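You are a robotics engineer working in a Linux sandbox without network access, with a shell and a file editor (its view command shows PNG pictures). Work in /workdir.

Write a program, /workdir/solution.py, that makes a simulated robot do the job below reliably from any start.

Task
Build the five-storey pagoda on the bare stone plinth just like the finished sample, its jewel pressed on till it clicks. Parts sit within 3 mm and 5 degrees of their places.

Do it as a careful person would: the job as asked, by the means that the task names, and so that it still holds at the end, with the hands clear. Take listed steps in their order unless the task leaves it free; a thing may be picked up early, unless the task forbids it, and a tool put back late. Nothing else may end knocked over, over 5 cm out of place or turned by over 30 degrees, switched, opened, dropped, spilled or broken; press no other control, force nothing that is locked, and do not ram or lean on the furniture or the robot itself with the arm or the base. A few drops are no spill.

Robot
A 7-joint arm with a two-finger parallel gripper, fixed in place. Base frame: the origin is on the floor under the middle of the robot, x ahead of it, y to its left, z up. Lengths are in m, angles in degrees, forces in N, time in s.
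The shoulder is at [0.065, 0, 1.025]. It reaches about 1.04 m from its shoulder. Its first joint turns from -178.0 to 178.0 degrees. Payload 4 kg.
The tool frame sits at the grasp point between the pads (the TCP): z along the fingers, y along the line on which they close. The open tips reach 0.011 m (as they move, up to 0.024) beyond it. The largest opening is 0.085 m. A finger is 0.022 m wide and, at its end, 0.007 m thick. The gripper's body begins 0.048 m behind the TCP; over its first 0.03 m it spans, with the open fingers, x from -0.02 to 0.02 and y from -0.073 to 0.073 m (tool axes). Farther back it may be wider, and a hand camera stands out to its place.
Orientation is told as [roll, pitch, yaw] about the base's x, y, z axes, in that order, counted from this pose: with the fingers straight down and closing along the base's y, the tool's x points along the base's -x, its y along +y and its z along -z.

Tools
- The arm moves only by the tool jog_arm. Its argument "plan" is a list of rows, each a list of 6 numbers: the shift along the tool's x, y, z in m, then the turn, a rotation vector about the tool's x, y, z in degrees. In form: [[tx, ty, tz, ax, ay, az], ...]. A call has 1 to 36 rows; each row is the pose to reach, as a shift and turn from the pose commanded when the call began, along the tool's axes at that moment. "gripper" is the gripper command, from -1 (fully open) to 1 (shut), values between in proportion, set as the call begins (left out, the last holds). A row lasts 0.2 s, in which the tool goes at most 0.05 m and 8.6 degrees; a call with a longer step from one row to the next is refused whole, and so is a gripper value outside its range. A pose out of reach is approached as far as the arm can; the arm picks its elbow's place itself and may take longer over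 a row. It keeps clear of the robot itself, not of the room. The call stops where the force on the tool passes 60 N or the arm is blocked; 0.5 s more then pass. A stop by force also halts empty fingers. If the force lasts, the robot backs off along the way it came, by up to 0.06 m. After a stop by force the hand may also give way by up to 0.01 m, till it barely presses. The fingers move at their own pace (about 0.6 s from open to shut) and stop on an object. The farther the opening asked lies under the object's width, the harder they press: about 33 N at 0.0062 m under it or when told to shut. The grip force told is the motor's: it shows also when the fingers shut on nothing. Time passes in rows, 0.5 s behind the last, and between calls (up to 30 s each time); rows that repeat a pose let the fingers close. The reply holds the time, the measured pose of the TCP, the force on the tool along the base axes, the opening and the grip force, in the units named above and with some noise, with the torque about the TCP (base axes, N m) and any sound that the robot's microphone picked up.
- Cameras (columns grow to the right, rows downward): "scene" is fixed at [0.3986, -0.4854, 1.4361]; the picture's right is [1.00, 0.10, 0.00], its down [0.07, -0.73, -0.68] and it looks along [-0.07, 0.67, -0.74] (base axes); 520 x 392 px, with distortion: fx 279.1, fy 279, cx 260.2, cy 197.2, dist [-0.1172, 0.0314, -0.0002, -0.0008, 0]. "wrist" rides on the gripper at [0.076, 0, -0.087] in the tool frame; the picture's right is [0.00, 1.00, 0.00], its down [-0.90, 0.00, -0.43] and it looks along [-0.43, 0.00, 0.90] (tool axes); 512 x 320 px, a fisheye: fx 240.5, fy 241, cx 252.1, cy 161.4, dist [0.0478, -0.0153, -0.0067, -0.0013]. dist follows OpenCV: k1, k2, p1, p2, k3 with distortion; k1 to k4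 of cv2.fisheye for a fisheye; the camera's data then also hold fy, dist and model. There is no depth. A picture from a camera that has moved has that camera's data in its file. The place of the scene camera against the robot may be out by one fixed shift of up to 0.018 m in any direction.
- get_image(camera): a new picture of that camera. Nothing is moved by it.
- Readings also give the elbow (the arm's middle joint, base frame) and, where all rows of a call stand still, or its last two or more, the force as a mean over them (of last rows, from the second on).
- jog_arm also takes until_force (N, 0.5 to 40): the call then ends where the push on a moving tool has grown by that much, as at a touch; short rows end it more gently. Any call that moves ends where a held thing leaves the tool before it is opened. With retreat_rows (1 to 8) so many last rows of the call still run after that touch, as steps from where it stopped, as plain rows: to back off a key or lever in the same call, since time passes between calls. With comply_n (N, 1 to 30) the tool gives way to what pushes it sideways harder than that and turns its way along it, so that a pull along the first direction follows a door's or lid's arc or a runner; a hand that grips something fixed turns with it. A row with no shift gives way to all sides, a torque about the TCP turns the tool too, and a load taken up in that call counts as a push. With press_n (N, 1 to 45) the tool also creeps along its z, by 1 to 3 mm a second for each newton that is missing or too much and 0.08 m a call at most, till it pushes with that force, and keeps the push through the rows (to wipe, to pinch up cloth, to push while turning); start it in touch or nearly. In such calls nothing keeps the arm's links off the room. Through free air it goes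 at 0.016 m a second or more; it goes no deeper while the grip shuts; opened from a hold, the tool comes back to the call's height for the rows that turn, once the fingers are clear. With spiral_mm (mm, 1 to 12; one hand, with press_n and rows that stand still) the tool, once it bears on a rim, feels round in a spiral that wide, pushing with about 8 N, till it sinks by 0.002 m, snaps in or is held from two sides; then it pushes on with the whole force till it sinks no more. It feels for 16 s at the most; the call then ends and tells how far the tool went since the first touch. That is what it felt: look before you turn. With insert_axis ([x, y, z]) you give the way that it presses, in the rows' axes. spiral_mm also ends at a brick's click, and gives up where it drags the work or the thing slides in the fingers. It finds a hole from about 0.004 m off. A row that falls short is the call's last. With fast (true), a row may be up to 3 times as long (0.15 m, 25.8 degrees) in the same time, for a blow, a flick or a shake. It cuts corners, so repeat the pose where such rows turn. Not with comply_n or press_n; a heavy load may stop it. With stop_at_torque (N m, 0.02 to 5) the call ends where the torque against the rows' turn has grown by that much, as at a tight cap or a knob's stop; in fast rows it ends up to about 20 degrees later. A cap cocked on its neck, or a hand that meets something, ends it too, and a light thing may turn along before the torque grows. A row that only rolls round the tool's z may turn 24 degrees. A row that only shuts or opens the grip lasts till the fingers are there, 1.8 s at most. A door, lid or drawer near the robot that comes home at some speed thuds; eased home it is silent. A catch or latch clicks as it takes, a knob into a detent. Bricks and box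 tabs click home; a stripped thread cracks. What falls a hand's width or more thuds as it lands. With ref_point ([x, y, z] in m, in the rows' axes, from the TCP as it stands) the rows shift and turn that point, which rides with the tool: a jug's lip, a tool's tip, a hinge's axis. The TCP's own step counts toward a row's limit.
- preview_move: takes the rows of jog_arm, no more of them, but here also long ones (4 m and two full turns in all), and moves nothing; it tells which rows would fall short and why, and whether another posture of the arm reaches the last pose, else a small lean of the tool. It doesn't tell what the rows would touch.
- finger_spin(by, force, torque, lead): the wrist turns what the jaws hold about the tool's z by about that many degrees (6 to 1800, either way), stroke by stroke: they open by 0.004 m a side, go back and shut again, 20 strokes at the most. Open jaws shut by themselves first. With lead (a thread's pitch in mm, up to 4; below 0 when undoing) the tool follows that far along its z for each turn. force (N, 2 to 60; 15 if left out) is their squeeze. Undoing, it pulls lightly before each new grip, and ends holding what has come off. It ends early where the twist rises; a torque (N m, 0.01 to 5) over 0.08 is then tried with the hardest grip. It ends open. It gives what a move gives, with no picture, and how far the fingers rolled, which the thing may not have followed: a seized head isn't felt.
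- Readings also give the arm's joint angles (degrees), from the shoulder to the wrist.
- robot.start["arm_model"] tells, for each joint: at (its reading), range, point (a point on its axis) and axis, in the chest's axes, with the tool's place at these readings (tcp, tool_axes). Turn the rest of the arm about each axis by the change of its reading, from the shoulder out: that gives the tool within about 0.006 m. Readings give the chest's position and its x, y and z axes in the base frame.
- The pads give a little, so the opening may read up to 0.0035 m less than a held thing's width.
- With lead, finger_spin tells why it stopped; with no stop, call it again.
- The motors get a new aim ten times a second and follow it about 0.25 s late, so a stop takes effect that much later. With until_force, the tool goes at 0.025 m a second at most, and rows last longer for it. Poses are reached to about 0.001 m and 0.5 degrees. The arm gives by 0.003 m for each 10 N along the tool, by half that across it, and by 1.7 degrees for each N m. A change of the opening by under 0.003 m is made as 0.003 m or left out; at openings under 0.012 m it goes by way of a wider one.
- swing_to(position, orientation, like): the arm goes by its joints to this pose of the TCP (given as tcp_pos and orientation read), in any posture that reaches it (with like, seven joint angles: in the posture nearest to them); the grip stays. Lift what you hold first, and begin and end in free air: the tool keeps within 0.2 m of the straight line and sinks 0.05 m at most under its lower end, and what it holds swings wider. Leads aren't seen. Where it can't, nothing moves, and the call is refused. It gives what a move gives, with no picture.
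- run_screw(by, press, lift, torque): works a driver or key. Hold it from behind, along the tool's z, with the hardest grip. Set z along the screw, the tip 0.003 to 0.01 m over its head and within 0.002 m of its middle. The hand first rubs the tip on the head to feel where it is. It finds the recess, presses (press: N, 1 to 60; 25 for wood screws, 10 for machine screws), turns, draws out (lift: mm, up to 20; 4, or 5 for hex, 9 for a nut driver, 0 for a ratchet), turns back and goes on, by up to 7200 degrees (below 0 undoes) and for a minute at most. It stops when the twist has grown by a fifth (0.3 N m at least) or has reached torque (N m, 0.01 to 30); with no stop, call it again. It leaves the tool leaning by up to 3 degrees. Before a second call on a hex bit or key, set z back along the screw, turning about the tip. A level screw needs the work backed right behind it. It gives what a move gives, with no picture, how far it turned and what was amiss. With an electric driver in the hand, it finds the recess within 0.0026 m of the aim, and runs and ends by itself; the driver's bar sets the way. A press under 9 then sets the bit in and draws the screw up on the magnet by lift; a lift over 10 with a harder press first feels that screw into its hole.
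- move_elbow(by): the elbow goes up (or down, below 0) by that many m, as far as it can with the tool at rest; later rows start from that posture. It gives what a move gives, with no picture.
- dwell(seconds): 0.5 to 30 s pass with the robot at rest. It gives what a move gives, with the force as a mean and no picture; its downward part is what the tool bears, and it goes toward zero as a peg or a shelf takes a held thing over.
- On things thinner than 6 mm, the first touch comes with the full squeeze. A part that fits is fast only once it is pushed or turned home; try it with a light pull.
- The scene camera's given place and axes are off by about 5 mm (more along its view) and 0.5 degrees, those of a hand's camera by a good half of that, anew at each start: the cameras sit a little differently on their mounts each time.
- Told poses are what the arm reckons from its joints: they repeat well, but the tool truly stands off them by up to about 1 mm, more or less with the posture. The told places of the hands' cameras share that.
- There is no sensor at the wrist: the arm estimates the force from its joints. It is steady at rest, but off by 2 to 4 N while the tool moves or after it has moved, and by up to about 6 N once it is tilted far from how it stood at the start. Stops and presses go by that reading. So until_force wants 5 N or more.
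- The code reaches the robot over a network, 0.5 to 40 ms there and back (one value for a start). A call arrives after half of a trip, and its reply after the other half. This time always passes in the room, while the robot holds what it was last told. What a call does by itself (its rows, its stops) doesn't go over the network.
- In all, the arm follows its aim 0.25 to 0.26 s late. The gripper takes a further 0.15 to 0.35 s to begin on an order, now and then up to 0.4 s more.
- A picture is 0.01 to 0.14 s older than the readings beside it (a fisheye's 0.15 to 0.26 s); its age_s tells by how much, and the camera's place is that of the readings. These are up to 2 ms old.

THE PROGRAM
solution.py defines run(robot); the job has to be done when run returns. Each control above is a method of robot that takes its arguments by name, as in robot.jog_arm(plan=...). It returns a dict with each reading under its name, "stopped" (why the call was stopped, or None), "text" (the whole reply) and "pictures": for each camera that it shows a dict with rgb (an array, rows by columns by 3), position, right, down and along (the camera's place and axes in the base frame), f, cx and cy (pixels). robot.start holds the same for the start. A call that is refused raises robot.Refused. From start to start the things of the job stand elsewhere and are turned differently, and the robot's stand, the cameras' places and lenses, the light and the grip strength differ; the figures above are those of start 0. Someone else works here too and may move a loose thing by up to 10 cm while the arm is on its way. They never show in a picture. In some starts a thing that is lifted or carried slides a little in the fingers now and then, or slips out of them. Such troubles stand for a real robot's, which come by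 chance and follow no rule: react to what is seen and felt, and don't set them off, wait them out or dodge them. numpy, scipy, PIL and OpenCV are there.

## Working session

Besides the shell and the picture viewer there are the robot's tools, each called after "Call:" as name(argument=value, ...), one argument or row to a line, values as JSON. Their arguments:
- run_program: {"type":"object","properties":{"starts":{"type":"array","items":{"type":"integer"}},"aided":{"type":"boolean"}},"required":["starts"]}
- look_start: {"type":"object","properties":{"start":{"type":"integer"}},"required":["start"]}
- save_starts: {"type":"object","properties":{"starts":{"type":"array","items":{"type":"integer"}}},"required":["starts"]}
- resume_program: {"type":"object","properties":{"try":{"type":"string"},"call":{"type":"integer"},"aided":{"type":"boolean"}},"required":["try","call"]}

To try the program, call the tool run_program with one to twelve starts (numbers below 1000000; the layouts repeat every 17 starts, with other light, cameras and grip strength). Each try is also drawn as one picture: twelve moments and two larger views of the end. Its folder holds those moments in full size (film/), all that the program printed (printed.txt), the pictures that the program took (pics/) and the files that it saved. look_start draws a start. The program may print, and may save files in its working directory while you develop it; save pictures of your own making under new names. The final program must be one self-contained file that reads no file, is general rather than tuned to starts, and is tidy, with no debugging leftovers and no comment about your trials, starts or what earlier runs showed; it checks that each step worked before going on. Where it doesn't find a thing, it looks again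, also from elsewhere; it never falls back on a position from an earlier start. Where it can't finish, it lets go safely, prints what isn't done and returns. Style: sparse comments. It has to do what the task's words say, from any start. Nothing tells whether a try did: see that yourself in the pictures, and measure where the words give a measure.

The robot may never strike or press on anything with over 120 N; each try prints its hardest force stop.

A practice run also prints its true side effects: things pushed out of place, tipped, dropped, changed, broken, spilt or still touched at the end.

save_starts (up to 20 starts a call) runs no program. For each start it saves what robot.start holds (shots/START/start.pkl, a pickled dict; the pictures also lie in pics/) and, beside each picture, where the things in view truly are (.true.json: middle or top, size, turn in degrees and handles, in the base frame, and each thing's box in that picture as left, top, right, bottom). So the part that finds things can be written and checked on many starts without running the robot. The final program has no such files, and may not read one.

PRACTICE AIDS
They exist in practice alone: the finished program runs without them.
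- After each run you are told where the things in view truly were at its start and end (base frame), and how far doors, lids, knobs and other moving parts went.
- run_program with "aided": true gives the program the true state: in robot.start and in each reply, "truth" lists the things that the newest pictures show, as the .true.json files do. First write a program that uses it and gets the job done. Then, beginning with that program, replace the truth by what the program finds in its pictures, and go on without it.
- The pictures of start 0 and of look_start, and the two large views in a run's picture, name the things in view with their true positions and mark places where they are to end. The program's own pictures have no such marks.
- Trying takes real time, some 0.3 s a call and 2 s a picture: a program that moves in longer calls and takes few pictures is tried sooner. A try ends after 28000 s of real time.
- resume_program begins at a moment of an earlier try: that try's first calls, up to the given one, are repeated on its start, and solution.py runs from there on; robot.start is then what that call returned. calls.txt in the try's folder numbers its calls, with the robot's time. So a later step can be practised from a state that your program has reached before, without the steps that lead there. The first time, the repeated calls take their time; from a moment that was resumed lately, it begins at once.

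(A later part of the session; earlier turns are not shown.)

Call:
run_program(
  starts=[0],
  aided=true,
)

```text
start 0: the program ran to its end; ended at 325 s after 195 calls; force stops 0; side effects: none; picture: runs/012_start0/film.png
truly, at the start (base frame, m): pagoda plinth middle [0.459, 0.412, 0.746], turned -58.0 degrees; largest storey middle [0.474, 0.602, 0.749], turned -63.0 degrees; largest roof middle [0.371, 0.534, 0.744], turned -44.0 degrees; large storey middle [0.594, 0.181, 0.745], turned 46.0 degrees; large roof middle [0.573, 0.311, 0.744], turned -30.0 degrees; medium storey middle [0.834, 0.079, 0.745], turned 104.0 degrees; medium roof middle [0.153, 0.74, 0.744], turned -70.0 degrees; small storey middle [0.264, 0.457, 0.745], turned 116.0 degrees; small roof middle [0.281, 0.649, 0.744], turned -176.0 degrees; smallest storey middle [0.229, 0.57, 0.745], turned -155.0 degrees; smallest roof middle [0.739, 0.192, 0.744], turned -87.0 degrees; square spire foot middle [0.795, 0.017, 0.741], turned 135.0 degrees; spire mast middle [0.696, 0.033, 0.766], turned 162.0 degrees; lotus collar middle [0.635, 0.077, 0.735], turned 115.0 degrees; nine-ring sleeve middle [0.379, 0.325, 0.742], turned -24.0 degrees; flame ornament middle [0.314, 0.398, 0.738], turned 43.0 degrees
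truly, at the end (base frame, m): pagoda plinth middle [0.458, 0.412, 0.746], turned -58.0 degrees; largest storey middle [0.458, 0.412, 0.769], turned -58.0 degrees; largest roof middle [0.459, 0.412, 0.796], turned -57.0 degrees; large storey middle [0.594, 0.181, 0.745], turned 46.0 degrees; large roof middle [0.573, 0.311, 0.744], turned -30.0 degrees; medium storey middle [0.834, 0.079, 0.745], turned 104.0 degrees; medium roof middle [0.153, 0.74, 0.744], turned -70.0 degrees; small storey middle [0.264, 0.457, 0.745], turned 116.0 degrees; small roof middle [0.281, 0.649, 0.744], turned -176.0 degrees; smallest storey middle [0.229, 0.57, 0.745], turned -155.0 degrees; smallest roof middle [0.739, 0.192, 0.744], turned -87.0 degrees; square spire foot middle [0.795, 0.017, 0.741], turned 135.0 degrees; spire mast middle [0.696, 0.033, 0.766], turned 162.0 degrees; lotus collar middle [0.635, 0.077, 0.735], turned 115.0 degrees; nine-ring sleeve middle [0.379, 0.325, 0.742], turned -24.0 degrees; flame ornament middle [0.314, 0.398, 0.738], turned 43.0 degrees
largest storey 0 -2.5 from -2.5 -0.2 to -3.5 0.2 z 11.4
largest storey 0 -1.8 from -1.9 -0.5 to -0.7 0.1 z 9.9
largest storey 0 -1.2 from -0.9 0.8 to -0.6 0.0 z 0.5
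largest storey 0 -0.6 from -0.3 0.2 to -0.4 -0.3 z -0.1
largest storey 0 0 from -0.6 0.1 to -0.5 -0.2 z 9.8
largest storey 0 0.6 from 0.9 0.4 to 0.0 -0.4 z 10.2
largest storey 0 1.2 from 1.4 -0.5 to 1.1 -0.7 z 11.1
largest storey 0 1.8 from 1.6 0.4 to 0.8 -0.1 z 10.7
largest storey 0 2.5 from 2.7 0.5 to 2.6 -0.5 z 11.4
largest storey 90 -2.5 from 0.6 -2.0 to 0.2 -1.3 z 10.4
largest storey 90 -1.8 from 0.2 -1.6 to -0.6 -0.7 z 9.6
largest storey 90 -1.2 from -0.0 -0.7 to -0.2 -0.5 z -0.3
largest storey 90 -0.6 from -0.3 -0.9 to -0.2 -0.8 z 9.2
largest storey 90 0 from 0.7 -0.0 to 0.1 0.3 z 10.2
largest storey 90 0.6 from 0.2 0.9 to -0.0 0.1 z 9.6
largest storey 90 1.2 from -0.5 1.3 to 0.5 0.3 z 10.2
largest storey 90 1.8 from -0.0 1.7 to -0.0 0.4 z 10.1
largest storey 90 2.5 from 0.4 2.6 to 0.3 2.8 z 11.7
largest roof 0 -2.5 from -2.6 0.9 to -3.1 0.1 z 6.2
largest roof 0 -1.8 from -1.3 0.1 to -1.3 0.1 z 0.3
largest roof 0 -1.2 from -2.0 0.4 to -1.1 0.3 z 0.4
largest roof 0 -0.6 from -1.0 -0.6 to -0.3 -0.3 z 0.3
largest roof 0 0 from -0.0 -0.5 to 0.2 0.4 z 0.4
largest roof 0 0.6 from 0.7 0.8 to 0.2 0.1 z 0.4
largest roof 0 1.2 from 1.3 -0.3 to 0.4 -0.0 z 0.3
largest roof 0 1.8 from 1.9 0.6 to 1.7 0.6 z 5.7
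largest roof 0 2.5 from 2.4 -0.0 to 2.5 -0.3 z 6.2
largest roof 90 -2.5 from -0.4 -2.4 to -0.2 -1.5 z 4.3
largest roof 90 -1.8 from 0.9 -1.5 to -0.5 -0.9 z 0.2
largest roof 90 -1.2 from -0.3 -1.5 to 0.4 -1.0 z 0.2
largest roof 90 -0.6 from 0.1 -0.9 to 0.2 -0.6 z 0.5
largest roof 90 0 from 0.3 -0.4 to 0.1 0.1 z 0.1
largest roof 90 0.6 from -0.4 0.5 to 0.1 0.1 z 0.2
largest roof 90 1.2 from 0.0 1.4 to 0.1 0.5 z 4.6
largest roof 90 1.8 from 0.2 1.7 to 0.1 1.2 z 4.7
largest roof 90 2.5 from 0.2 2.2 to 0.2 1.3 z 4.5
```

```bash
cd /workdir; ls -la . dev; wc -l dev/p*.py; cat dev/p1_kit.py dev/p2_vision.py
```

```text
.:
total 92
drwxr-xr-x  7 agent agent  4096 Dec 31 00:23 .
drwxr-xr-x 22 root  root   4096 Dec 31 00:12 ..
drwxr-xr-x  2 agent agent  4096 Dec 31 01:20 dev
drwxr-xr-x  2 agent agent  4096 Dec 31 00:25 pics
drwxr-xr-x 28 agent agent  4096 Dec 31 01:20 runs
drwxr-xr-x 19 agent agent  4096 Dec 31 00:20 shots
-rw-r--r--  1 agent agent 60958 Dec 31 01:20 solution.py
drwxr-xr-x  3 agent agent  4096 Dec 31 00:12 start0
-rw-r--r--  1 agent agent   952 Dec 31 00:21 summ.py

dev:
total 168
drwxr-xr-x 2 agent agent  4096 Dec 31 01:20 .
drwxr-xr-x 7 agent agent  4096 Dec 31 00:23 ..
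-rw-r--r-- 1 agent agent  2302 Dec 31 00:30 base0.py
-rw-r--r-- 1 agent agent   455 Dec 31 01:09 build.py
-rw-r--r-- 1 agent agent  2184 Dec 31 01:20 dbg.py
-rw-r--r-- 1 agent agent  1079 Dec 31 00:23 ex1.py
-rw-r--r-- 1 agent agent  1614 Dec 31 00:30 ex2.py
-rw-r--r-- 1 agent agent  1127 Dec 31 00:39 ex3.py
-rw-r--r-- 1 agent agent  7938 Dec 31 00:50 ex4.py
-rw-r--r-- 1 agent agent  2112 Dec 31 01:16 ex5.py
-rw-r--r-- 1 agent agent  1522 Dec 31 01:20 ex6.py
-rw-r--r-- 1 agent agent   712 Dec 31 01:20 fake.py
-rw-r--r-- 1 agent agent  3431 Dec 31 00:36 geo.pkl
-rw-r--r-- 1 agent agent  4747 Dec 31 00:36 geo.py
-rw-r--r-- 1 agent agent  1890 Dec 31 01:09 lib.py
-rw-r--r-- 1 agent agent   617 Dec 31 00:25 mont.py
-rw-r--r-- 1 agent agent  4850 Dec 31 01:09 p1_kit.py
-rw-r--r-- 1 agent agent 12192 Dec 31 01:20 p2_vision.py
-rw-r--r-- 1 agent agent  1264 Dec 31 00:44 p3a_hand.py
-rw-r--r-- 1 agent agent  5943 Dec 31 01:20 p3b_arm.py
-rw-r--r-- 1 agent agent  4451 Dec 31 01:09 p4_space.py
-rw-r--r-- 1 agent agent  8916 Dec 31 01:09 p5_find.py
-rw-r--r-- 1 agent agent  7494 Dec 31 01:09 p6_bench.py
-rw-r--r-- 1 agent agent 11424 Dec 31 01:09 p7_job.py
-rw-r--r-- 1 agent agent   454 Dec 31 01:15 pics.py
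-rw-r--r-- 1 agent agent  2083 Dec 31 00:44 t1.py
-rw-r--r-- 1 agent agent  1581 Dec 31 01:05 t2.py
-rw-r--r-- 1 agent agent   712 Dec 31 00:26 tri.py
-rw-r--r-- 1 agent agent  4209 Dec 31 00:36 vis0.py
  139 dev/p1_kit.py
  250 dev/p2_vision.py
   29 dev/p3a_hand.py
  138 dev/p3b_arm.py
   78 dev/p4_space.py
  180 dev/p5_find.py
  148 dev/p6_bench.py
  230 dev/p7_job.py
    9 dev/pics.py
 1201 total
"""Builds the five-storey pagoda on its plinth, part by part, guided by the wrist camera."""
from contextlib import suppress
from dataclasses import dataclass
from functools import cached_property
from itertools import product

import cv2
import numpy as np
from scipy import ndimage
from scipy.optimize import linear_sum_assignment
from scipy.spatial.transform import Rotation

MM = 1e-3
UP = np.array([0.0, 0.0, 1.0])
TABLE_GUESS = 0.73


class Trouble(Exception):
    """The job cannot go on."""


class Setback(Exception):
    """A step went wrong and can be tried again."""


# ---------------------------------------------------------------- frames

def frame(position, rotation=np.eye(3)):
    T = np.eye(4)
    T[:3, :3], T[:3, 3] = rotation, position
    return T


def upright(position, yaw):
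    cos, sin, _ = heading(yaw)
    return frame(position, [[cos, -sin, 0], [sin, cos, 0], [0, 0, 1]])


def apply(T, points):
    return points @ T[:3, :3].T + T[:3, 3]


def nudge(step):
    return frame(step[:3], Rotation.from_rotvec(step[3:]).as_matrix())


def yaw_of(T):
    return np.degrees(np.arctan2(T[1, 0], T[0, 0]))


def lean_of(T):
    return np.degrees(np.arccos(min(1.0, T[2, 2])))


def wrap(angle, period=360):
    return (angle + period / 2) % period - period / 2


def heading(angle):
    return np.array([np.cos(np.radians(angle)), np.sin(np.radians(angle)), 0.0])


def spread(x, y, z, roll, pitch, yaw):
    """Standard deviations of a pose, from mm and degrees."""
    return np.r_[np.array([x, y, z]) * MM, np.radians([roll, pitch, yaw])]


# ---------------------------------------------------------------- the kit

def block(*rings):
    corners = (1, 1), (-1, 1), (-1, -1), (1, -1)
    return np.array([(x * w / 2, y * w / 2, z) for w, z in rings for x, y in corners]) * MM


def turned(*rings):
    return np.array([heading(a) * w / 2 + UP * z for w, z in rings for a in range(0, 360, 12)]) * MM


def fin(yaw):
    profile = (7.5, 2), (10.5, 5), (10.2, 10), (5.5, 15.5)
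    plate = [(s * r, t, z) for r, z in profile for s in (1, -1) for t in (1.2, -1.2)]
    return apply(upright([0, 0, 0], yaw), np.array(plate) * MM)


def tenon(width, bottom, top):
    return "wood", block((width, bottom), (width, top - 2), (width - 4, top))


@dataclass(eq=False)
class Part:
    """Sizes are in mm. Layers are convex solids, from the bottom up, in m."""
    kind: str
    name: str
    layers: list
    rise: float     # where the next part comes to rest
    grip: float     # width between the pads
    floor: float    # how low the finger tips go
    square: bool = True
    grip_turn: float = 0

    def __post_init__(self):
        points = np.concatenate([v for _, v in self.layers])
        self.height = points[:, 2].max()
        self.radius = np.hypot(points[:, 0], points[:, 1]).max()
        self.rise, self.grip, self.floor = self.rise * MM, self.grip * MM, self.floor * MM


def make_kit():
    kit = [Part("plinth", "plinth", [("stone", block((124, 0), (124, 10), (104, 20))), tenon(40, 20, 32)], 20, 0, 0)]
    sizes = zip(("largest", "large", "medium", "small", "smallest"), (55, 50, 45, 40, 35), (32, 24, 24, 24, 24),
                (38, 33, 28, 24, 20), (104, 95, 86, 77, 68), (35, 30, 26, 22, 18))
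    for size, width, height, peg, eaves, ridge in sizes:
        walls = "red", block((width, 0), (width, height))
        tiles = "slate", block((width, 0), (eaves, 4), (eaves, 9), (ridge + 8, 17))
        kit.append(Part("storey", size + " storey", [walls, tenon(peg, height, height + 6)], height, width, 5))
        kit.append(Part("roof", size + " roof", [tiles, tenon(ridge, 17, 29)], 17, ridge, 18.7))
    foot = [("gold", block((26, 0), (26, 16))), ("gold", turned((10, 16), (10, 22), (8, 23)))]
    mast = [("gold", turned((24, 0), (24, 7.5), (21, 11.5), (14, 14))), ("gold", turned((6, 14), (6, 71), (4, 72)))]
    collar = [("green", turned((18.5, 0), (22, 3), (22, 10)))]
    sleeve = [("gold", turned((20, 0), (16, 25)))]
    flame = [("gold", turned((15, 0), (15, 2.5))), ("gold", turned((10.5, 2.5), (10.5, 16))),
             ("gold", fin(0)), ("gold", fin(90))]
    jewel = [("gold", turned((13.5, 0), (16, 5), (16.3, 9), (14, 12), (7, 16), (0.5, 19)))]
    return kit + [Part("foot", "spire foot", foot, 16, 26, 3),
                  Part("mast", "mast", mast, 14, 6, 19, square=False),
                  Part("bead", "lotus collar", collar, 10, 22, 1.8, square=False),
                  Part("bead", "nine-ring sleeve", sleeve, 25, 19, 1.8, square=False),
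                  Part("bead", "flame ornament", flame, 16, 16.5, 1.8, grip_turn=45),
                  Part("jewel", "jewel", jewel, 19, 16, 1.8, square=False)]


KIT = make_kit()
PLINTH, MAST, JEWEL = KIT[0], KIT[12], KIT[-1]


def posed(part, T):
    return [(material, apply(T, vertices)) for material, vertices in part.layers]


# ---------------------------------------------------------------- pictures

NEUTRAL, WARM, RED, GREEN = range(4)
COLOUR = {"wood": WARM, "gold": WARM, "red": RED, "green": GREEN, "slate": NEUTRAL, "stone": NEUTRAL}


def grow(mask, pixels):
    kernel = cv2.getStructuringElement(cv2.MORPH_ELLIPSE, (2 * pixels + 1,) * 2)
    return cv2.dilate(mask.astype(np.uint8), kernel) > 0


def mat_tint(pictures):
    """The colour of the table's mat, sought next to the red storeys."""
    beside, everywhere = [], []
    for rgb in pictures:
        im = cv2.blur(rgb.astype(np.float32), (3, 3)) + 1
        chroma = np.log(im / im[..., 1:2])
        red = (chroma[..., 0] > 0.6) & (chroma[..., 2] > -0.6) & (im[..., 0] > 90)
        beside.append(chroma[grow(red, 12) & ~grow(red, 6)])
        everywhere.append(chroma[im[..., 1] > 70])
    beside, everywhere = np.concatenate(beside), np.concatenate(everywhere)
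    if len(beside) < 300:
        return None
    tint = np.median(beside, axis=0)
    for _ in range(5):
        tint = everywhere[np.linalg.norm(everywhere - tint, axis=1) < 0.04].mean(axis=0)
    return np.exp(tint).astype(np.float32)


class View:
    """A fisheye picture, balanced so that the mat is grey, with the hand that was in it."""

    def __init__(self, picture, tint, mount, hand):
        self.image = picture["rgb"].astype(np.float32) / tint
        self.size = np.array(self.image.shape[1::-1])
        u, _, v = np.linalg.svd(np.array([picture[axis] for axis in ("right", "down", "along")], float).T)
        self.told = frame(picture["position"], u @ v)
        self.focus = np.array([picture["f"], picture["fy"]], float)
        self.middle = np.array([picture["cx"], picture["cy"]], float)
        self.dist = np.array(picture["dist"], float)
        self.hand = hand
        self.remount(mount)
        r, g, b = np.log(cv2.GaussianBlur(self.image, (0, 0), 0.7) + 12).transpose(2, 0, 1)
        self.colour = np.full(r.shape, NEUTRAL, np.uint8)
        self.colour[(r - b > 0.3) & (g - b > 0.12) & (r - g > -0.05)] = WARM
        self.colour[(r - g > 0.33) & (r - g > 1.1 * (g - b))] = RED
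        self.colour[g - r > 0.25] = GREEN
        self.yellow = g - b

    def remount(self, mount):
        camera = self.told @ nudge(mount)
        self.eye, self.axes = camera[:3, 3], camera[:3, :3]

    def bend(self, angle):
        return angle * np.polyval(np.r_[self.dist[::-1], 1], angle * angle)

    def project(self, points):
        q = (points - self.eye) @ self.axes
        r = np.hypot(q[..., 0], q[..., 1]) + 1e-12
        angle = np.minimum(np.arctan2(r, q[..., 2]), 1.45)
        return q[..., :2] * (self.bend(angle) / r)[..., None] * self.focus + self.middle

    def on_level(self, pixels, z):
        x = (np.asarray(pixels, float) - self.middle) / self.focus
        r = np.linalg.norm(x, axis=-1, keepdims=True) + 1e-12
        angles = np.linspace(0, 1.45, 300)
        angle = np.interp(r, self.bend(angles), angles)
        rays = np.concatenate([x / r * np.sin(angle), np.cos(angle)], axis=-1) @ self.axes.T
        return self.eye + rays * ((z - self.eye[2]) / np.minimum(rays[..., 2:], -0.02))

    def inside(self, pixels, margin=3):
        in_frame = np.all((pixels >= margin) & (pixels <= self.size - 1 - margin), axis=-1)
        return in_frame & (np.linalg.norm((pixels - self.middle) / self.focus, axis=-1) < 1.04)

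    def paint(self, layers, canvas=None):
        """Draws (value, convex solid) pairs, later ones over earlier ones."""
        canvas = np.zeros(self.colour.shape, np.uint8) if canvas is None else canvas
        for value, vertices in layers:
            hull = Silhouette(self, vertices, vertices.mean(axis=0))
            rim = self.project(hull.points(np.arange(0, hull.lengths.sum(), 1.0))[0])
            cv2.fillPoly(canvas, [np.round(rim * 16).astype(np.int32)], int(value), shift=4)
        return canvas

    def covered(self, solids=()):
        """Where the hand or one of these solids hides the view."""
        return self.paint([(1, solid) for solid in solids], self.blind.copy()) > 0

    @cached_property
    def pixels(self):
        return np.stack(np.meshgrid(*map(np.arange, self.size)), axis=-1)

    @cached_property
    def blind(self):
        return self.paint([(1, solid) for solid in self.hand], (~self.inside(self.pixels, 1)).astype(np.uint8))

    @cached_property
    def mat(self):
        """Where the bare mat shows: wide, even patches of its own grey."""
        soft = np.log(cv2.GaussianBlur(self.image, (0, 0), 1.5) + 8)
        r, g, b = soft.transpose(2, 0, 1)
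        even = (np.hypot(*np.gradient(g)) < 0.022) & (np.abs(r - b) < 0.06) & (np.abs(r + b - 2 * g) < 0.07)
        even = ~grow(~even | (g < np.log(50)) | self.covered(), 1)
        count, labels, stats, _ = cv2.connectedComponentsWithStats(even.astype(np.uint8), connectivity=4)
        areas = stats[:, cv2.CC_STAT_AREA]
        warmth, light = (np.bincount(labels.ravel(), x.ravel(), count) / np.maximum(areas, 1) for x in (r - b, g))
        good = (np.abs(warmth) < 0.038) & (areas > 400) & (np.arange(count) > 0)
        main = np.argmax(areas * good)
        return grow((good & (np.abs(light - light[main]) < 0.3) & (areas > areas[main] / 12))[labels], 3)


class Silhouette:
    """The outline of a convex solid, in a pinhole view that is aimed at a point."""

    def __init__(self, view, vertices, aim):
        along = (aim - view.eye) / np.linalg.norm(aim - view.eye)
        right = np.cross(view.axes[:, 1], along)
        right /= np.linalg.norm(right)
        self.view, self.basis = view, np.array([right, np.cross(along, right), along]).T
        flat = self.flatten(vertices)
        order = cv2.convexHull(flat.astype(np.float32), returnPoints=False)[:, 0]
        self.starts, self.ends = vertices[order], vertices[np.roll(order, -1)]
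        sides = flat[np.roll(order, -1)] - flat[order]
        self.lengths = np.linalg.norm(sides, axis=1) + 1e-9
        self.normals = sides[:, ::-1] * [1, -1] / self.lengths[:, None]
        self.offsets = (flat[order] * self.normals).sum(axis=1)

    def flatten(self, points):
        q = (points - self.view.eye) @ self.basis
        return q[:, :2] / np.maximum(q[:, 2:], 1e-3) * self.view.focus[0]

    def points(self, distances):
        """Points along the outline, their tangents, and whether they are clear of the corners."""
        marks = np.r_[0, np.cumsum(self.lengths)]
        side = np.clip(np.searchsorted(marks, distances) - 1, 0, len(self.lengths) - 1)
        run, length = distances - marks[side], self.lengths[side]
        tangents = self.ends[side] - self.starts[side]
        smooth = (length < 8) | (np.minimum(run, length - run) > 1.5)
        return self.starts[side] + tangents * (run / length)[:, None], tangents, smooth

    def outside_by(self, points):
        return (self.flatten(points) @ self.normals.T - self.offsets).max(axis=1)


def outline(view, layers, beneath, covered):
    """Visible points where the colour changes at a layer's edge: points, tangents, kinds of edge."""
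    aim = layers[-1][1].mean(axis=0)
    stack = list(beneath) + list(layers)
    hulls = [Silhouette(view, vertices, aim) for _, vertices in stack]
    found = []
    for k in range(len(beneath), len(stack)):
        material, hull = stack[k][0], hulls[k]
        if COLOUR[material] == NEUTRAL:
            continue
        points, tangents, keep = hull.points(np.arange(0.75, hull.lengths.sum(), 1.5))
        if material == "red":   # the windows of a wall that is seen aslant blur its lower edge
            corner, wall = stack[k][1][0], stack[k][1][4] - stack[k][1][0]
            keep &= ((points - corner) @ wall > 0.1 * wall @ wall) | (hull.outside_by(points + wall) < -16)
        behind = np.full(len(points), NEUTRAL)
        for q, other in enumerate(hulls):
            gap = other.outside_by(points)
            if q > k:
                keep &= gap > 1.5
            elif q < k:
                behind[gap < 0] = COLOUR[stack[q][0]]
                keep &= (COLOUR[stack[q][0]] == NEUTRAL) | (np.abs(gap) > 1.5)
        pixels = view.project(points)
        keep &= (behind != COLOUR[material]) & view.inside(pixels, 5)
        u, v = np.round(pixels[keep]).astype(int).T
        keep[keep] = ~covered[v, u]
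        kinds = np.where(behind == RED, NEUTRAL, COLOUR[material])
        found.append((points[keep], tangents[keep], kinds[keep]))
    return [np.concatenate(column) for column in zip(*found)]


# For each kind of edge, the two colour channels whose difference drops going outward (first: wood on red).
CONTRAST = np.array([(1, 0), (0, 2), (0, 1), (1, 0)])


def find_edges(view, points, tangents, kinds, reach):
    """Seeks each edge along its normal. Gives where it is, the normal, and whether it was found."""
    pixels = view.project(points)
    along = view.project(points + tangents * 1e-3) - pixels
    along /= np.linalg.norm(along, axis=1, keepdims=True) + 1e-12
    normals = along[:, ::-1] * [1, -1]
    steps = np.arange(-reach - 1.5, reach + 1.6, 0.25)
    profiles = 0
    for shift in (-0.7, 0, 0.7):
        at = ((pixels + along * shift)[:, None] + normals[:, None] * steps[:, None]).astype(np.float32)
        profiles = profiles + cv2.remap(view.image, at[..., 0], at[..., 1], cv2.INTER_CUBIC) / 3
    rows = np.arange(len(points))
    high, low = (np.maximum(profiles[rows, :, channel], 0) for channel in CONTRAST[kinds].T)
    ratio = (high - low) / (high + low + 30)
    drop, steps = ratio[:, :-8] - ratio[:, 8:], steps[4:-4]
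    peak = (drop * np.exp(-0.5 * (steps / (1.5 * reach)) ** 2)).argmax(axis=1)
    level = high - low * np.where(kinds == NEUTRAL, 0, 1.25)[:, None]
    slope = (level[:, :-6] - level[:, 6:])[:, 1:-1] * (np.abs(steps - steps[peak, None]) <= 1.5)
    slope = np.maximum(slope - 0.5 * slope.max(axis=1, keepdims=True), 0)
    offset = (slope * steps).sum(axis=1) / (slope.sum(axis=1) + 1e-9)
    return pixels + normals * offset[:, None], normals, (drop[rows, peak] > 0.045) & (slope.sum(axis=1) > 0)


class Edges:
    """The edges of a part as they were found in one view."""

    def __init__(self, view, layers, T, reach, beneath, covered):
        points, tangents, kinds = outline(view, [(m, apply(T, v)) for m, v in layers], beneath, covered)
        self.view, self.sought = view, len(points)
        self.points, self.pixels, self.normals = np.zeros((0, 3)), np.zeros((0, 2)), np.zeros((0, 2))
        if self.sought:
            pixels, normals, found = find_edges(view, points, tangents, kinds, reach)
            self.points = apply(np.linalg.inv(T), points[found])
            self.pixels, self.normals = pixels[found], normals[found]

    def misfit(self, T):
        return ((self.view.project(apply(T, self.points)) - self.pixels) * self.normals).sum(axis=1)


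def settle(misfit, x, sigma, scale):
    """One robust least-squares step on parameters that are believed to be 0 within sigma."""
    r = misfit(x)
    J = np.array([(misfit(x + step) - r) / 1e-5 for step in np.eye(len(x)) * 1e-5]).T
    dx = np.zeros(len(x))
    for round_ in range(8):
        weights = 0.5 / (1 + ((r + J @ dx) / (scale * (3 if round_ < 2 else 1))) ** 2)
        dx = -np.linalg.solve((J.T * weights) @ J + np.diag(sigma ** -2), (J.T * weights) @ r + x / sigma ** 2)
    return x + dx


@dataclass
class Fit:
    pose: np.ndarray
    quality: float      # the share of the outline that lies on an edge
    sought: int


def fit(views, layers, T, sigma, reaches=(6, 4, 2.5, 2), beneath=(), hidden=()):
    """Moves a model, within sigma along its own axes, till its outline lies on the edges in the views."""
    covers = [view.covered(solids) for view, solids in zip(views, hidden or [()] * len(views))]
    x = np.zeros(6)
    for reach in reaches:
        edges = [Edges(view, layers, T @ nudge(x), reach, beneath, cover) for view, cover in zip(views, covers)]

        def misfit(step):
            return np.concatenate([e.misfit(T @ nudge(step)) for e in edges])

        x = settle(misfit, x, sigma, reach / 4)
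    sought = sum(e.sought for e in edges)
    return Fit(T @ nudge(x), np.exp(-(misfit(x) / 0.9) ** 2).sum() / max(sought, 12), sought)
```

```bash
cd /workdir; cat dev/p3a_hand.py dev/p3b_arm.py dev/p4_space.py
```

```text
# ---------------------------------------------------------------- the hand

FINGERS_DOWN = np.diag([-1.0, 1.0, -1.0])
FULL_OPENING = 0.085


def tip_reach(opening):
    """How far the tips stand beyond the TCP: the fingers swing on links."""
    link = 0.05715
    return 0.024 - link * (1 - np.sqrt(1 - (opening / 2 / link - 0.103) ** 2))


def hand_solids(tool, opening):
    """Convex solids around the fingers, their links and the palm."""
    half, tip = opening / 2 / MM, tip_reach(opening) / MM
    solids = [[(x, y, z) for x in (-39, 39) for y in (-45, 45) for z in (-73, -66)]]
    for side in (1, -1):
        for rings in (((12, half - 0.7, half + 8.5, tip + 1), (12, half - 0.7, half + 10, tip - 40)),
                      ((15, half + 5, half + 18, tip - 32), (21, half + 3, half + 33, tip - 56)),
                      ((21, half - 3, half + 33, tip - 45), (21, 4, half / 2 + 50, -66))):
            solids.append([(s * x, side * y, z) for x, y0, y1, z in rings for s in (1, -1) for y in (y0, y1)])
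    return [apply(tool, np.array(solid, float) * MM) for solid in solids]


def tool_frame(reading):
    turn = Rotation.from_euler("xyz", reading["orientation"], degrees=True).as_matrix()
    return frame(reading["tcp_pos"], turn @ FINGERS_DOWN)


def hand_spheres(opening):
    """Rows of x, y, z, radius in the tool frame: fingers, links, palm, wrist and camera."""
    half, tip = opening / 2 / MM, tip_reach(opening) / MM
    spheres = [(0, 0, -z, 48) for z in (110, 145, 185, 225, 265, 310)] + [(72, 0, -105, 34)]
    for side in (1, -1):
        spheres += [(x, side * (half + 4), tip - z, 4.5) for x in (-7, 7) for z in (5, 15, 28)]
        spheres += [(0, side * (half + 16), tip - 50, 20), (0, side * (half / 2 + 28), -62, 24)]
    return np.array(spheres) * MM


# ---------------------------------------------------------------- the arm

SHOULDER = np.array([0.063, 0.0, 1.025])
UPPER_ARM, FOREARM, WRIST = 0.4208, 0.3143, 0.3095


def unit(vectors):
    return vectors / np.linalg.norm(vectors, axis=-1, keepdims=True)


def azimuth(points):
    return np.degrees(np.arctan2(points[..., 1], points[..., 0] - SHOULDER[0]))


def hand_at(position, facing, tilt):
    """A tool pose. The camera stands out toward `facing`, and the fingers tilt that way."""
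    return tools_of(np.r_[position, 0, tilt, facing][None])[0]


def tools_of(stances):
    tools = np.tile(np.eye(4), (len(stances), 1, 1))
    turns = Rotation.from_euler("xyz", stances[:, 3:] - [0, 0, 180], degrees=True)
    tools[:, :3, :3], tools[:, :3, 3] = turns.as_matrix() @ FINGERS_DOWN, stances[:, :3]
    return tools


def stance_of(tool):
    """Position, roll, tilt and facing; the facing is wound so that the last joint stays in its range."""
    roll, tilt, yaw = Rotation.from_matrix(tool[:3, :3] @ FINGERS_DOWN).as_euler("xyz", degrees=True)
    outward = azimuth(tool[:3, 3])
    return np.r_[tool[:3, 3], roll, tilt, outward + wrap(yaw + 180 - outward)]


def shifted(T, shift):
    return frame(shift) @ T


def steps_between(start, end, step, turn):
    return max(np.linalg.norm(end[:3] - start[:3]) / step, np.linalg.norm(end[3:] - start[3:]) / turn)


def between(stances, step, turn):
    """Evenly spaced stances along straight legs, without the first."""
    legs = [np.linspace(a, b, int(steps_between(a, b, step, turn)) + 2)[1:] for a, b in zip(stances, stances[1:])]
    return np.concatenate(legs)


def posture(tools):
    """Wrists and elbows with the elbow up, and the ease of each pose: 1 is easy, below 0 out of reach."""
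    wrist = tools[:, :3, 3] - WRIST * tools[:, :3, 2]
    span, out = np.linalg.norm(wrist - SHOULDER, axis=1), unit(wrist - SHOULDER)
    along = np.minimum((UPPER_ARM ** 2 - FOREARM ** 2 + span ** 2) / (2 * span), UPPER_ARM)[:, None]
    elbow = SHOULDER + out * along + unit(UP - out * out[:, 2:]) * np.sqrt(UPPER_ARM ** 2 - along ** 2)
    x, y, z = np.einsum("ni,nij->jn", unit(wrist - elbow), tools[:, :3, :3])
    bend, twist = np.degrees(np.arccos(np.clip(z, -1, 1))), np.degrees(np.arctan2(y, x + 0.15))
    facing = np.degrees(np.arctan2(tools[:, 1, 0], tools[:, 0, 0]))
    sideways = np.maximum(np.abs(twist), np.abs(wrap(facing - azimuth(wrist))))
    margins = (0.724 - span) / 0.04, (span - 0.28) / 0.05, (110 - bend) / 12, (150 - sideways) / 50, 0.4 + bend / 35
    return wrist, elbow, np.minimum(np.min(margins, axis=0), 1)


class Arm:
    def __init__(self, robot):
        self.robot, self.reading = robot, robot.start

    @property
    def tool(self):
        return tool_frame(self.reading)

    @property
    def opening(self):
        return float(np.clip(self.reading["opening"], 0, FULL_OPENING))

    def jog(self, tools, **options):
        """Runs one row for each pose and tells why the call stopped early, if it did."""
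        steps = np.linalg.inv(self.tool) @ np.array(tools)
        turns = Rotation.from_matrix(steps[:, :3, :3]).as_rotvec(degrees=True)
        self.reading = self.robot.jog_arm(plan=np.c_[steps[:, :3, 3], turns].tolist(), **options)
        return self.reading["stopped"]

    def rest(self, rows=2):
        return self.jog([self.tool] * rows)

    def grip(self, opening):
        self.jog([self.tool] * 4, gripper=1 - 2 * min(opening, FULL_OPENING) / FULL_OPENING)

    def follow(self, stances, step=0.03, turn=6.5):
        path = between([stance_of(self.tool), *stances], step, turn)
        before = path[-2] if len(path) > 1 else stance_of(self.tool)
        slowing = [path[-1] + (before - path[-1]) * share for share in (0.4, 0.1, 0, 0)]
        path = np.concatenate([path[:-1], slowing])
        for part in np.array_split(path, len(path) // 26 + 1):
            if self.jog(tools_of(part)):
                return self.reading["stopped"]
        return None

    def sweep(self, tool):
        """Goes round the shoulder to a pose at the same height and distance."""
        here, there = stance_of(self.tool), stance_of(tool)
        arc = np.linspace(here, there, 8)[1:]
        radius = np.linalg.norm((there[:3] - SHOULDER)[:2])
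        arc[:, :2] = SHOULDER[:2] + unit(arc[:, :2] - SHOULDER[:2]) * radius
        self.follow(arc)

    def unwind(self, tool):
        """Goes to a pose in free air and takes the posture with the elbow up."""
        *position, roll, tilt, facing = stance_of(tool).tolist()
        try:
            self.reading = self.robot.swing_to(position=position, orientation=[roll, tilt, wrap(facing - 180)],
                                               like=[facing, 10, 0, 100, 0, 55, 0])
        except self.robot.Refused:
            self.follow([stance_of(tool)])

    def feel(self, tool, force, step):
        """Goes straight to a pose, or till it is stopped twice at one place. Tells whether it was."""
        stop = None
        for _ in range(10):
            path = between([stance_of(self.tool), stance_of(tool)], step, 3)
            if not self.jog(tools_of(path[:36]), until_force=force):
                if len(path) <= 36:
                    return False
            elif stop is not None and np.linalg.norm(self.tool[:3, 3] - stop) < 1.2 * MM:
                break
            else:
                stop = self.tool[:3, 3]
        return True


# ---------------------------------------------------------------- free space

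def load_spheres(part, hold):
    """Spheres in the tool frame around the underside of a part that is held at `hold`."""
    half = np.abs(part.layers[0][1][:, :2]).max()
    radius = max(half / 4, 6 * MM)
    marks = np.linspace(-1, 1, 5 if half > 0.02 else 2) * (half - radius / 2)
    centres = np.array([(x, y, radius) for x in marks for y in marks])
    return np.c_[apply(hold, centres), np.full(len(centres), radius)]


class Space:
    """What the arm has to keep clear of: parts, tall things on the table, and the scene camera."""

    def __init__(self, table, floor, ground, overhead, placed):
        self.table, self.floor, self.ground, self.overhead = table, floor, ground, overhead
        boxes = [(9, 9, 1, 0, 0, 0, 0)]
        for part, T in placed:
            footing = upright(T[:3, 3] * [1, 1, 0], yaw_of(T))
            for _, vertices in posed(part, np.linalg.inv(footing) @ T):
                low, high = vertices.min(axis=0), vertices.max(axis=0)
                boxes.append((*apply(footing, (low + high) / 2)[:2], *footing[:2, 0], *(high - low)[:2] / 2, high[2]))
        self.boxes = np.array(boxes, np.float32).T

    def gaps(self, tools, spheres):
        """The least distance from anything, for each tool pose."""
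        wrist, elbow, _ = posture(tools)
        forearm = wrist[:, None] + (elbow - wrist)[:, None] * np.linspace(0.2, 1, 5)[:, None]
        centres = np.concatenate([spheres[:, :3] @ tools[:, :3, :3].transpose(0, 2, 1) + tools[:, None, :3, 3],
                                  forearm], axis=1).astype(np.float32)
        x, y, cos, sin, half_x, half_y, top = self.boxes
        dx, dy = centres[..., :1] - x, centres[..., 1:2] - y
        beyond = np.abs(dx * cos + dy * sin) - half_x, np.abs(dy * cos - dx * sin) - half_y, centres[..., 2:] - top
        gap = np.sqrt(sum(np.maximum(b, 0) ** 2 for b in beyond).min(axis=-1))
        gap = np.minimum(gap, self.ground.distance(centres, self.table))
        gap = np.minimum(gap, np.linalg.norm(centres - self.overhead, axis=-1) - 0.06)
        gap = np.minimum(gap, centres[..., 2] - self.floor)
        return (gap - np.r_[spheres[:, 3], [0.06] * 5]).min(axis=1)

    def cost(self, tools, spheres, margin=0.015):
        """For each pose: 0 if it is easy and clear, over 100 if it is out of reach or touches something."""
        tools = np.array(tools)
        gap, ease = self.gaps(tools, spheres), posture(tools)[2]
        return (4 * np.maximum(1 - gap / margin, 0) ** 2 + 100 * (gap < 0)
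                + 2 * (1 - ease) ** 2 + 300 * (ease < 0))

    def route(self, start, goal, spheres, over_mat=False):
        """The corners of a short, clear way between two stances."""
        def inward(stance, pull, height):
            return np.r_[stance[:2] - heading(azimuth(stance))[:2] * pull, max(stance[2], height), stance[3:]]

        ways = [[start, goal]]
        for height in self.table + np.array([0.07, 0.11, 0.15, 0.2, 0.26, 0.32, 0.38, 0.42]):
            for pulls in ((0, 0), (0, 0.07), (0.07, 0), (0.07, 0.07), (0, 0.14), (0.14, 0), (0.14, 0.14), (0.22, 0.22)):
                first, last = inward(start, pulls[0], height), inward(goal, pulls[1], height)
                ways.append([start, first, last, goal])
                if abs(first[2] - last[2]) > 0.03:
                    corner = np.r_[first[:2], last[2], first[3:]] if first[2] > last[2] else np.r_[last[:2], first[2], last[3:]]
                    ways.append([start, first, corner, last, goal])
        lengths = [sum(steps_between(a, b, 0.1, 60) for a, b in zip(way, way[1:])) for way in ways]
        ends = self.cost(tools_of(np.array([start, goal])), spheres, 0.03)
        best, least = None, 50
        for k in np.argsort(lengths):
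            if lengths[k] > least:
                break
            path = between(ways[k], 0.012, 6)
            near = [np.exp(-(np.linalg.norm(path[:, :3] - end[:3], axis=1) / 0.04) ** 4) for end in (start, goal)]
            costs = np.maximum(self.cost(tools_of(path), spheres, 0.03) - ends @ near, 0)
            total = lengths[k] + costs.max() + 0.2 * costs.sum()
            if over_mat:
                total += 0.2 * (~self.ground.on_mat(path)).sum()
            if total < least:
                best, least = ways[k], total
        if best is None:
            raise Trouble("no clear way for the arm")
        return best[1:]
```

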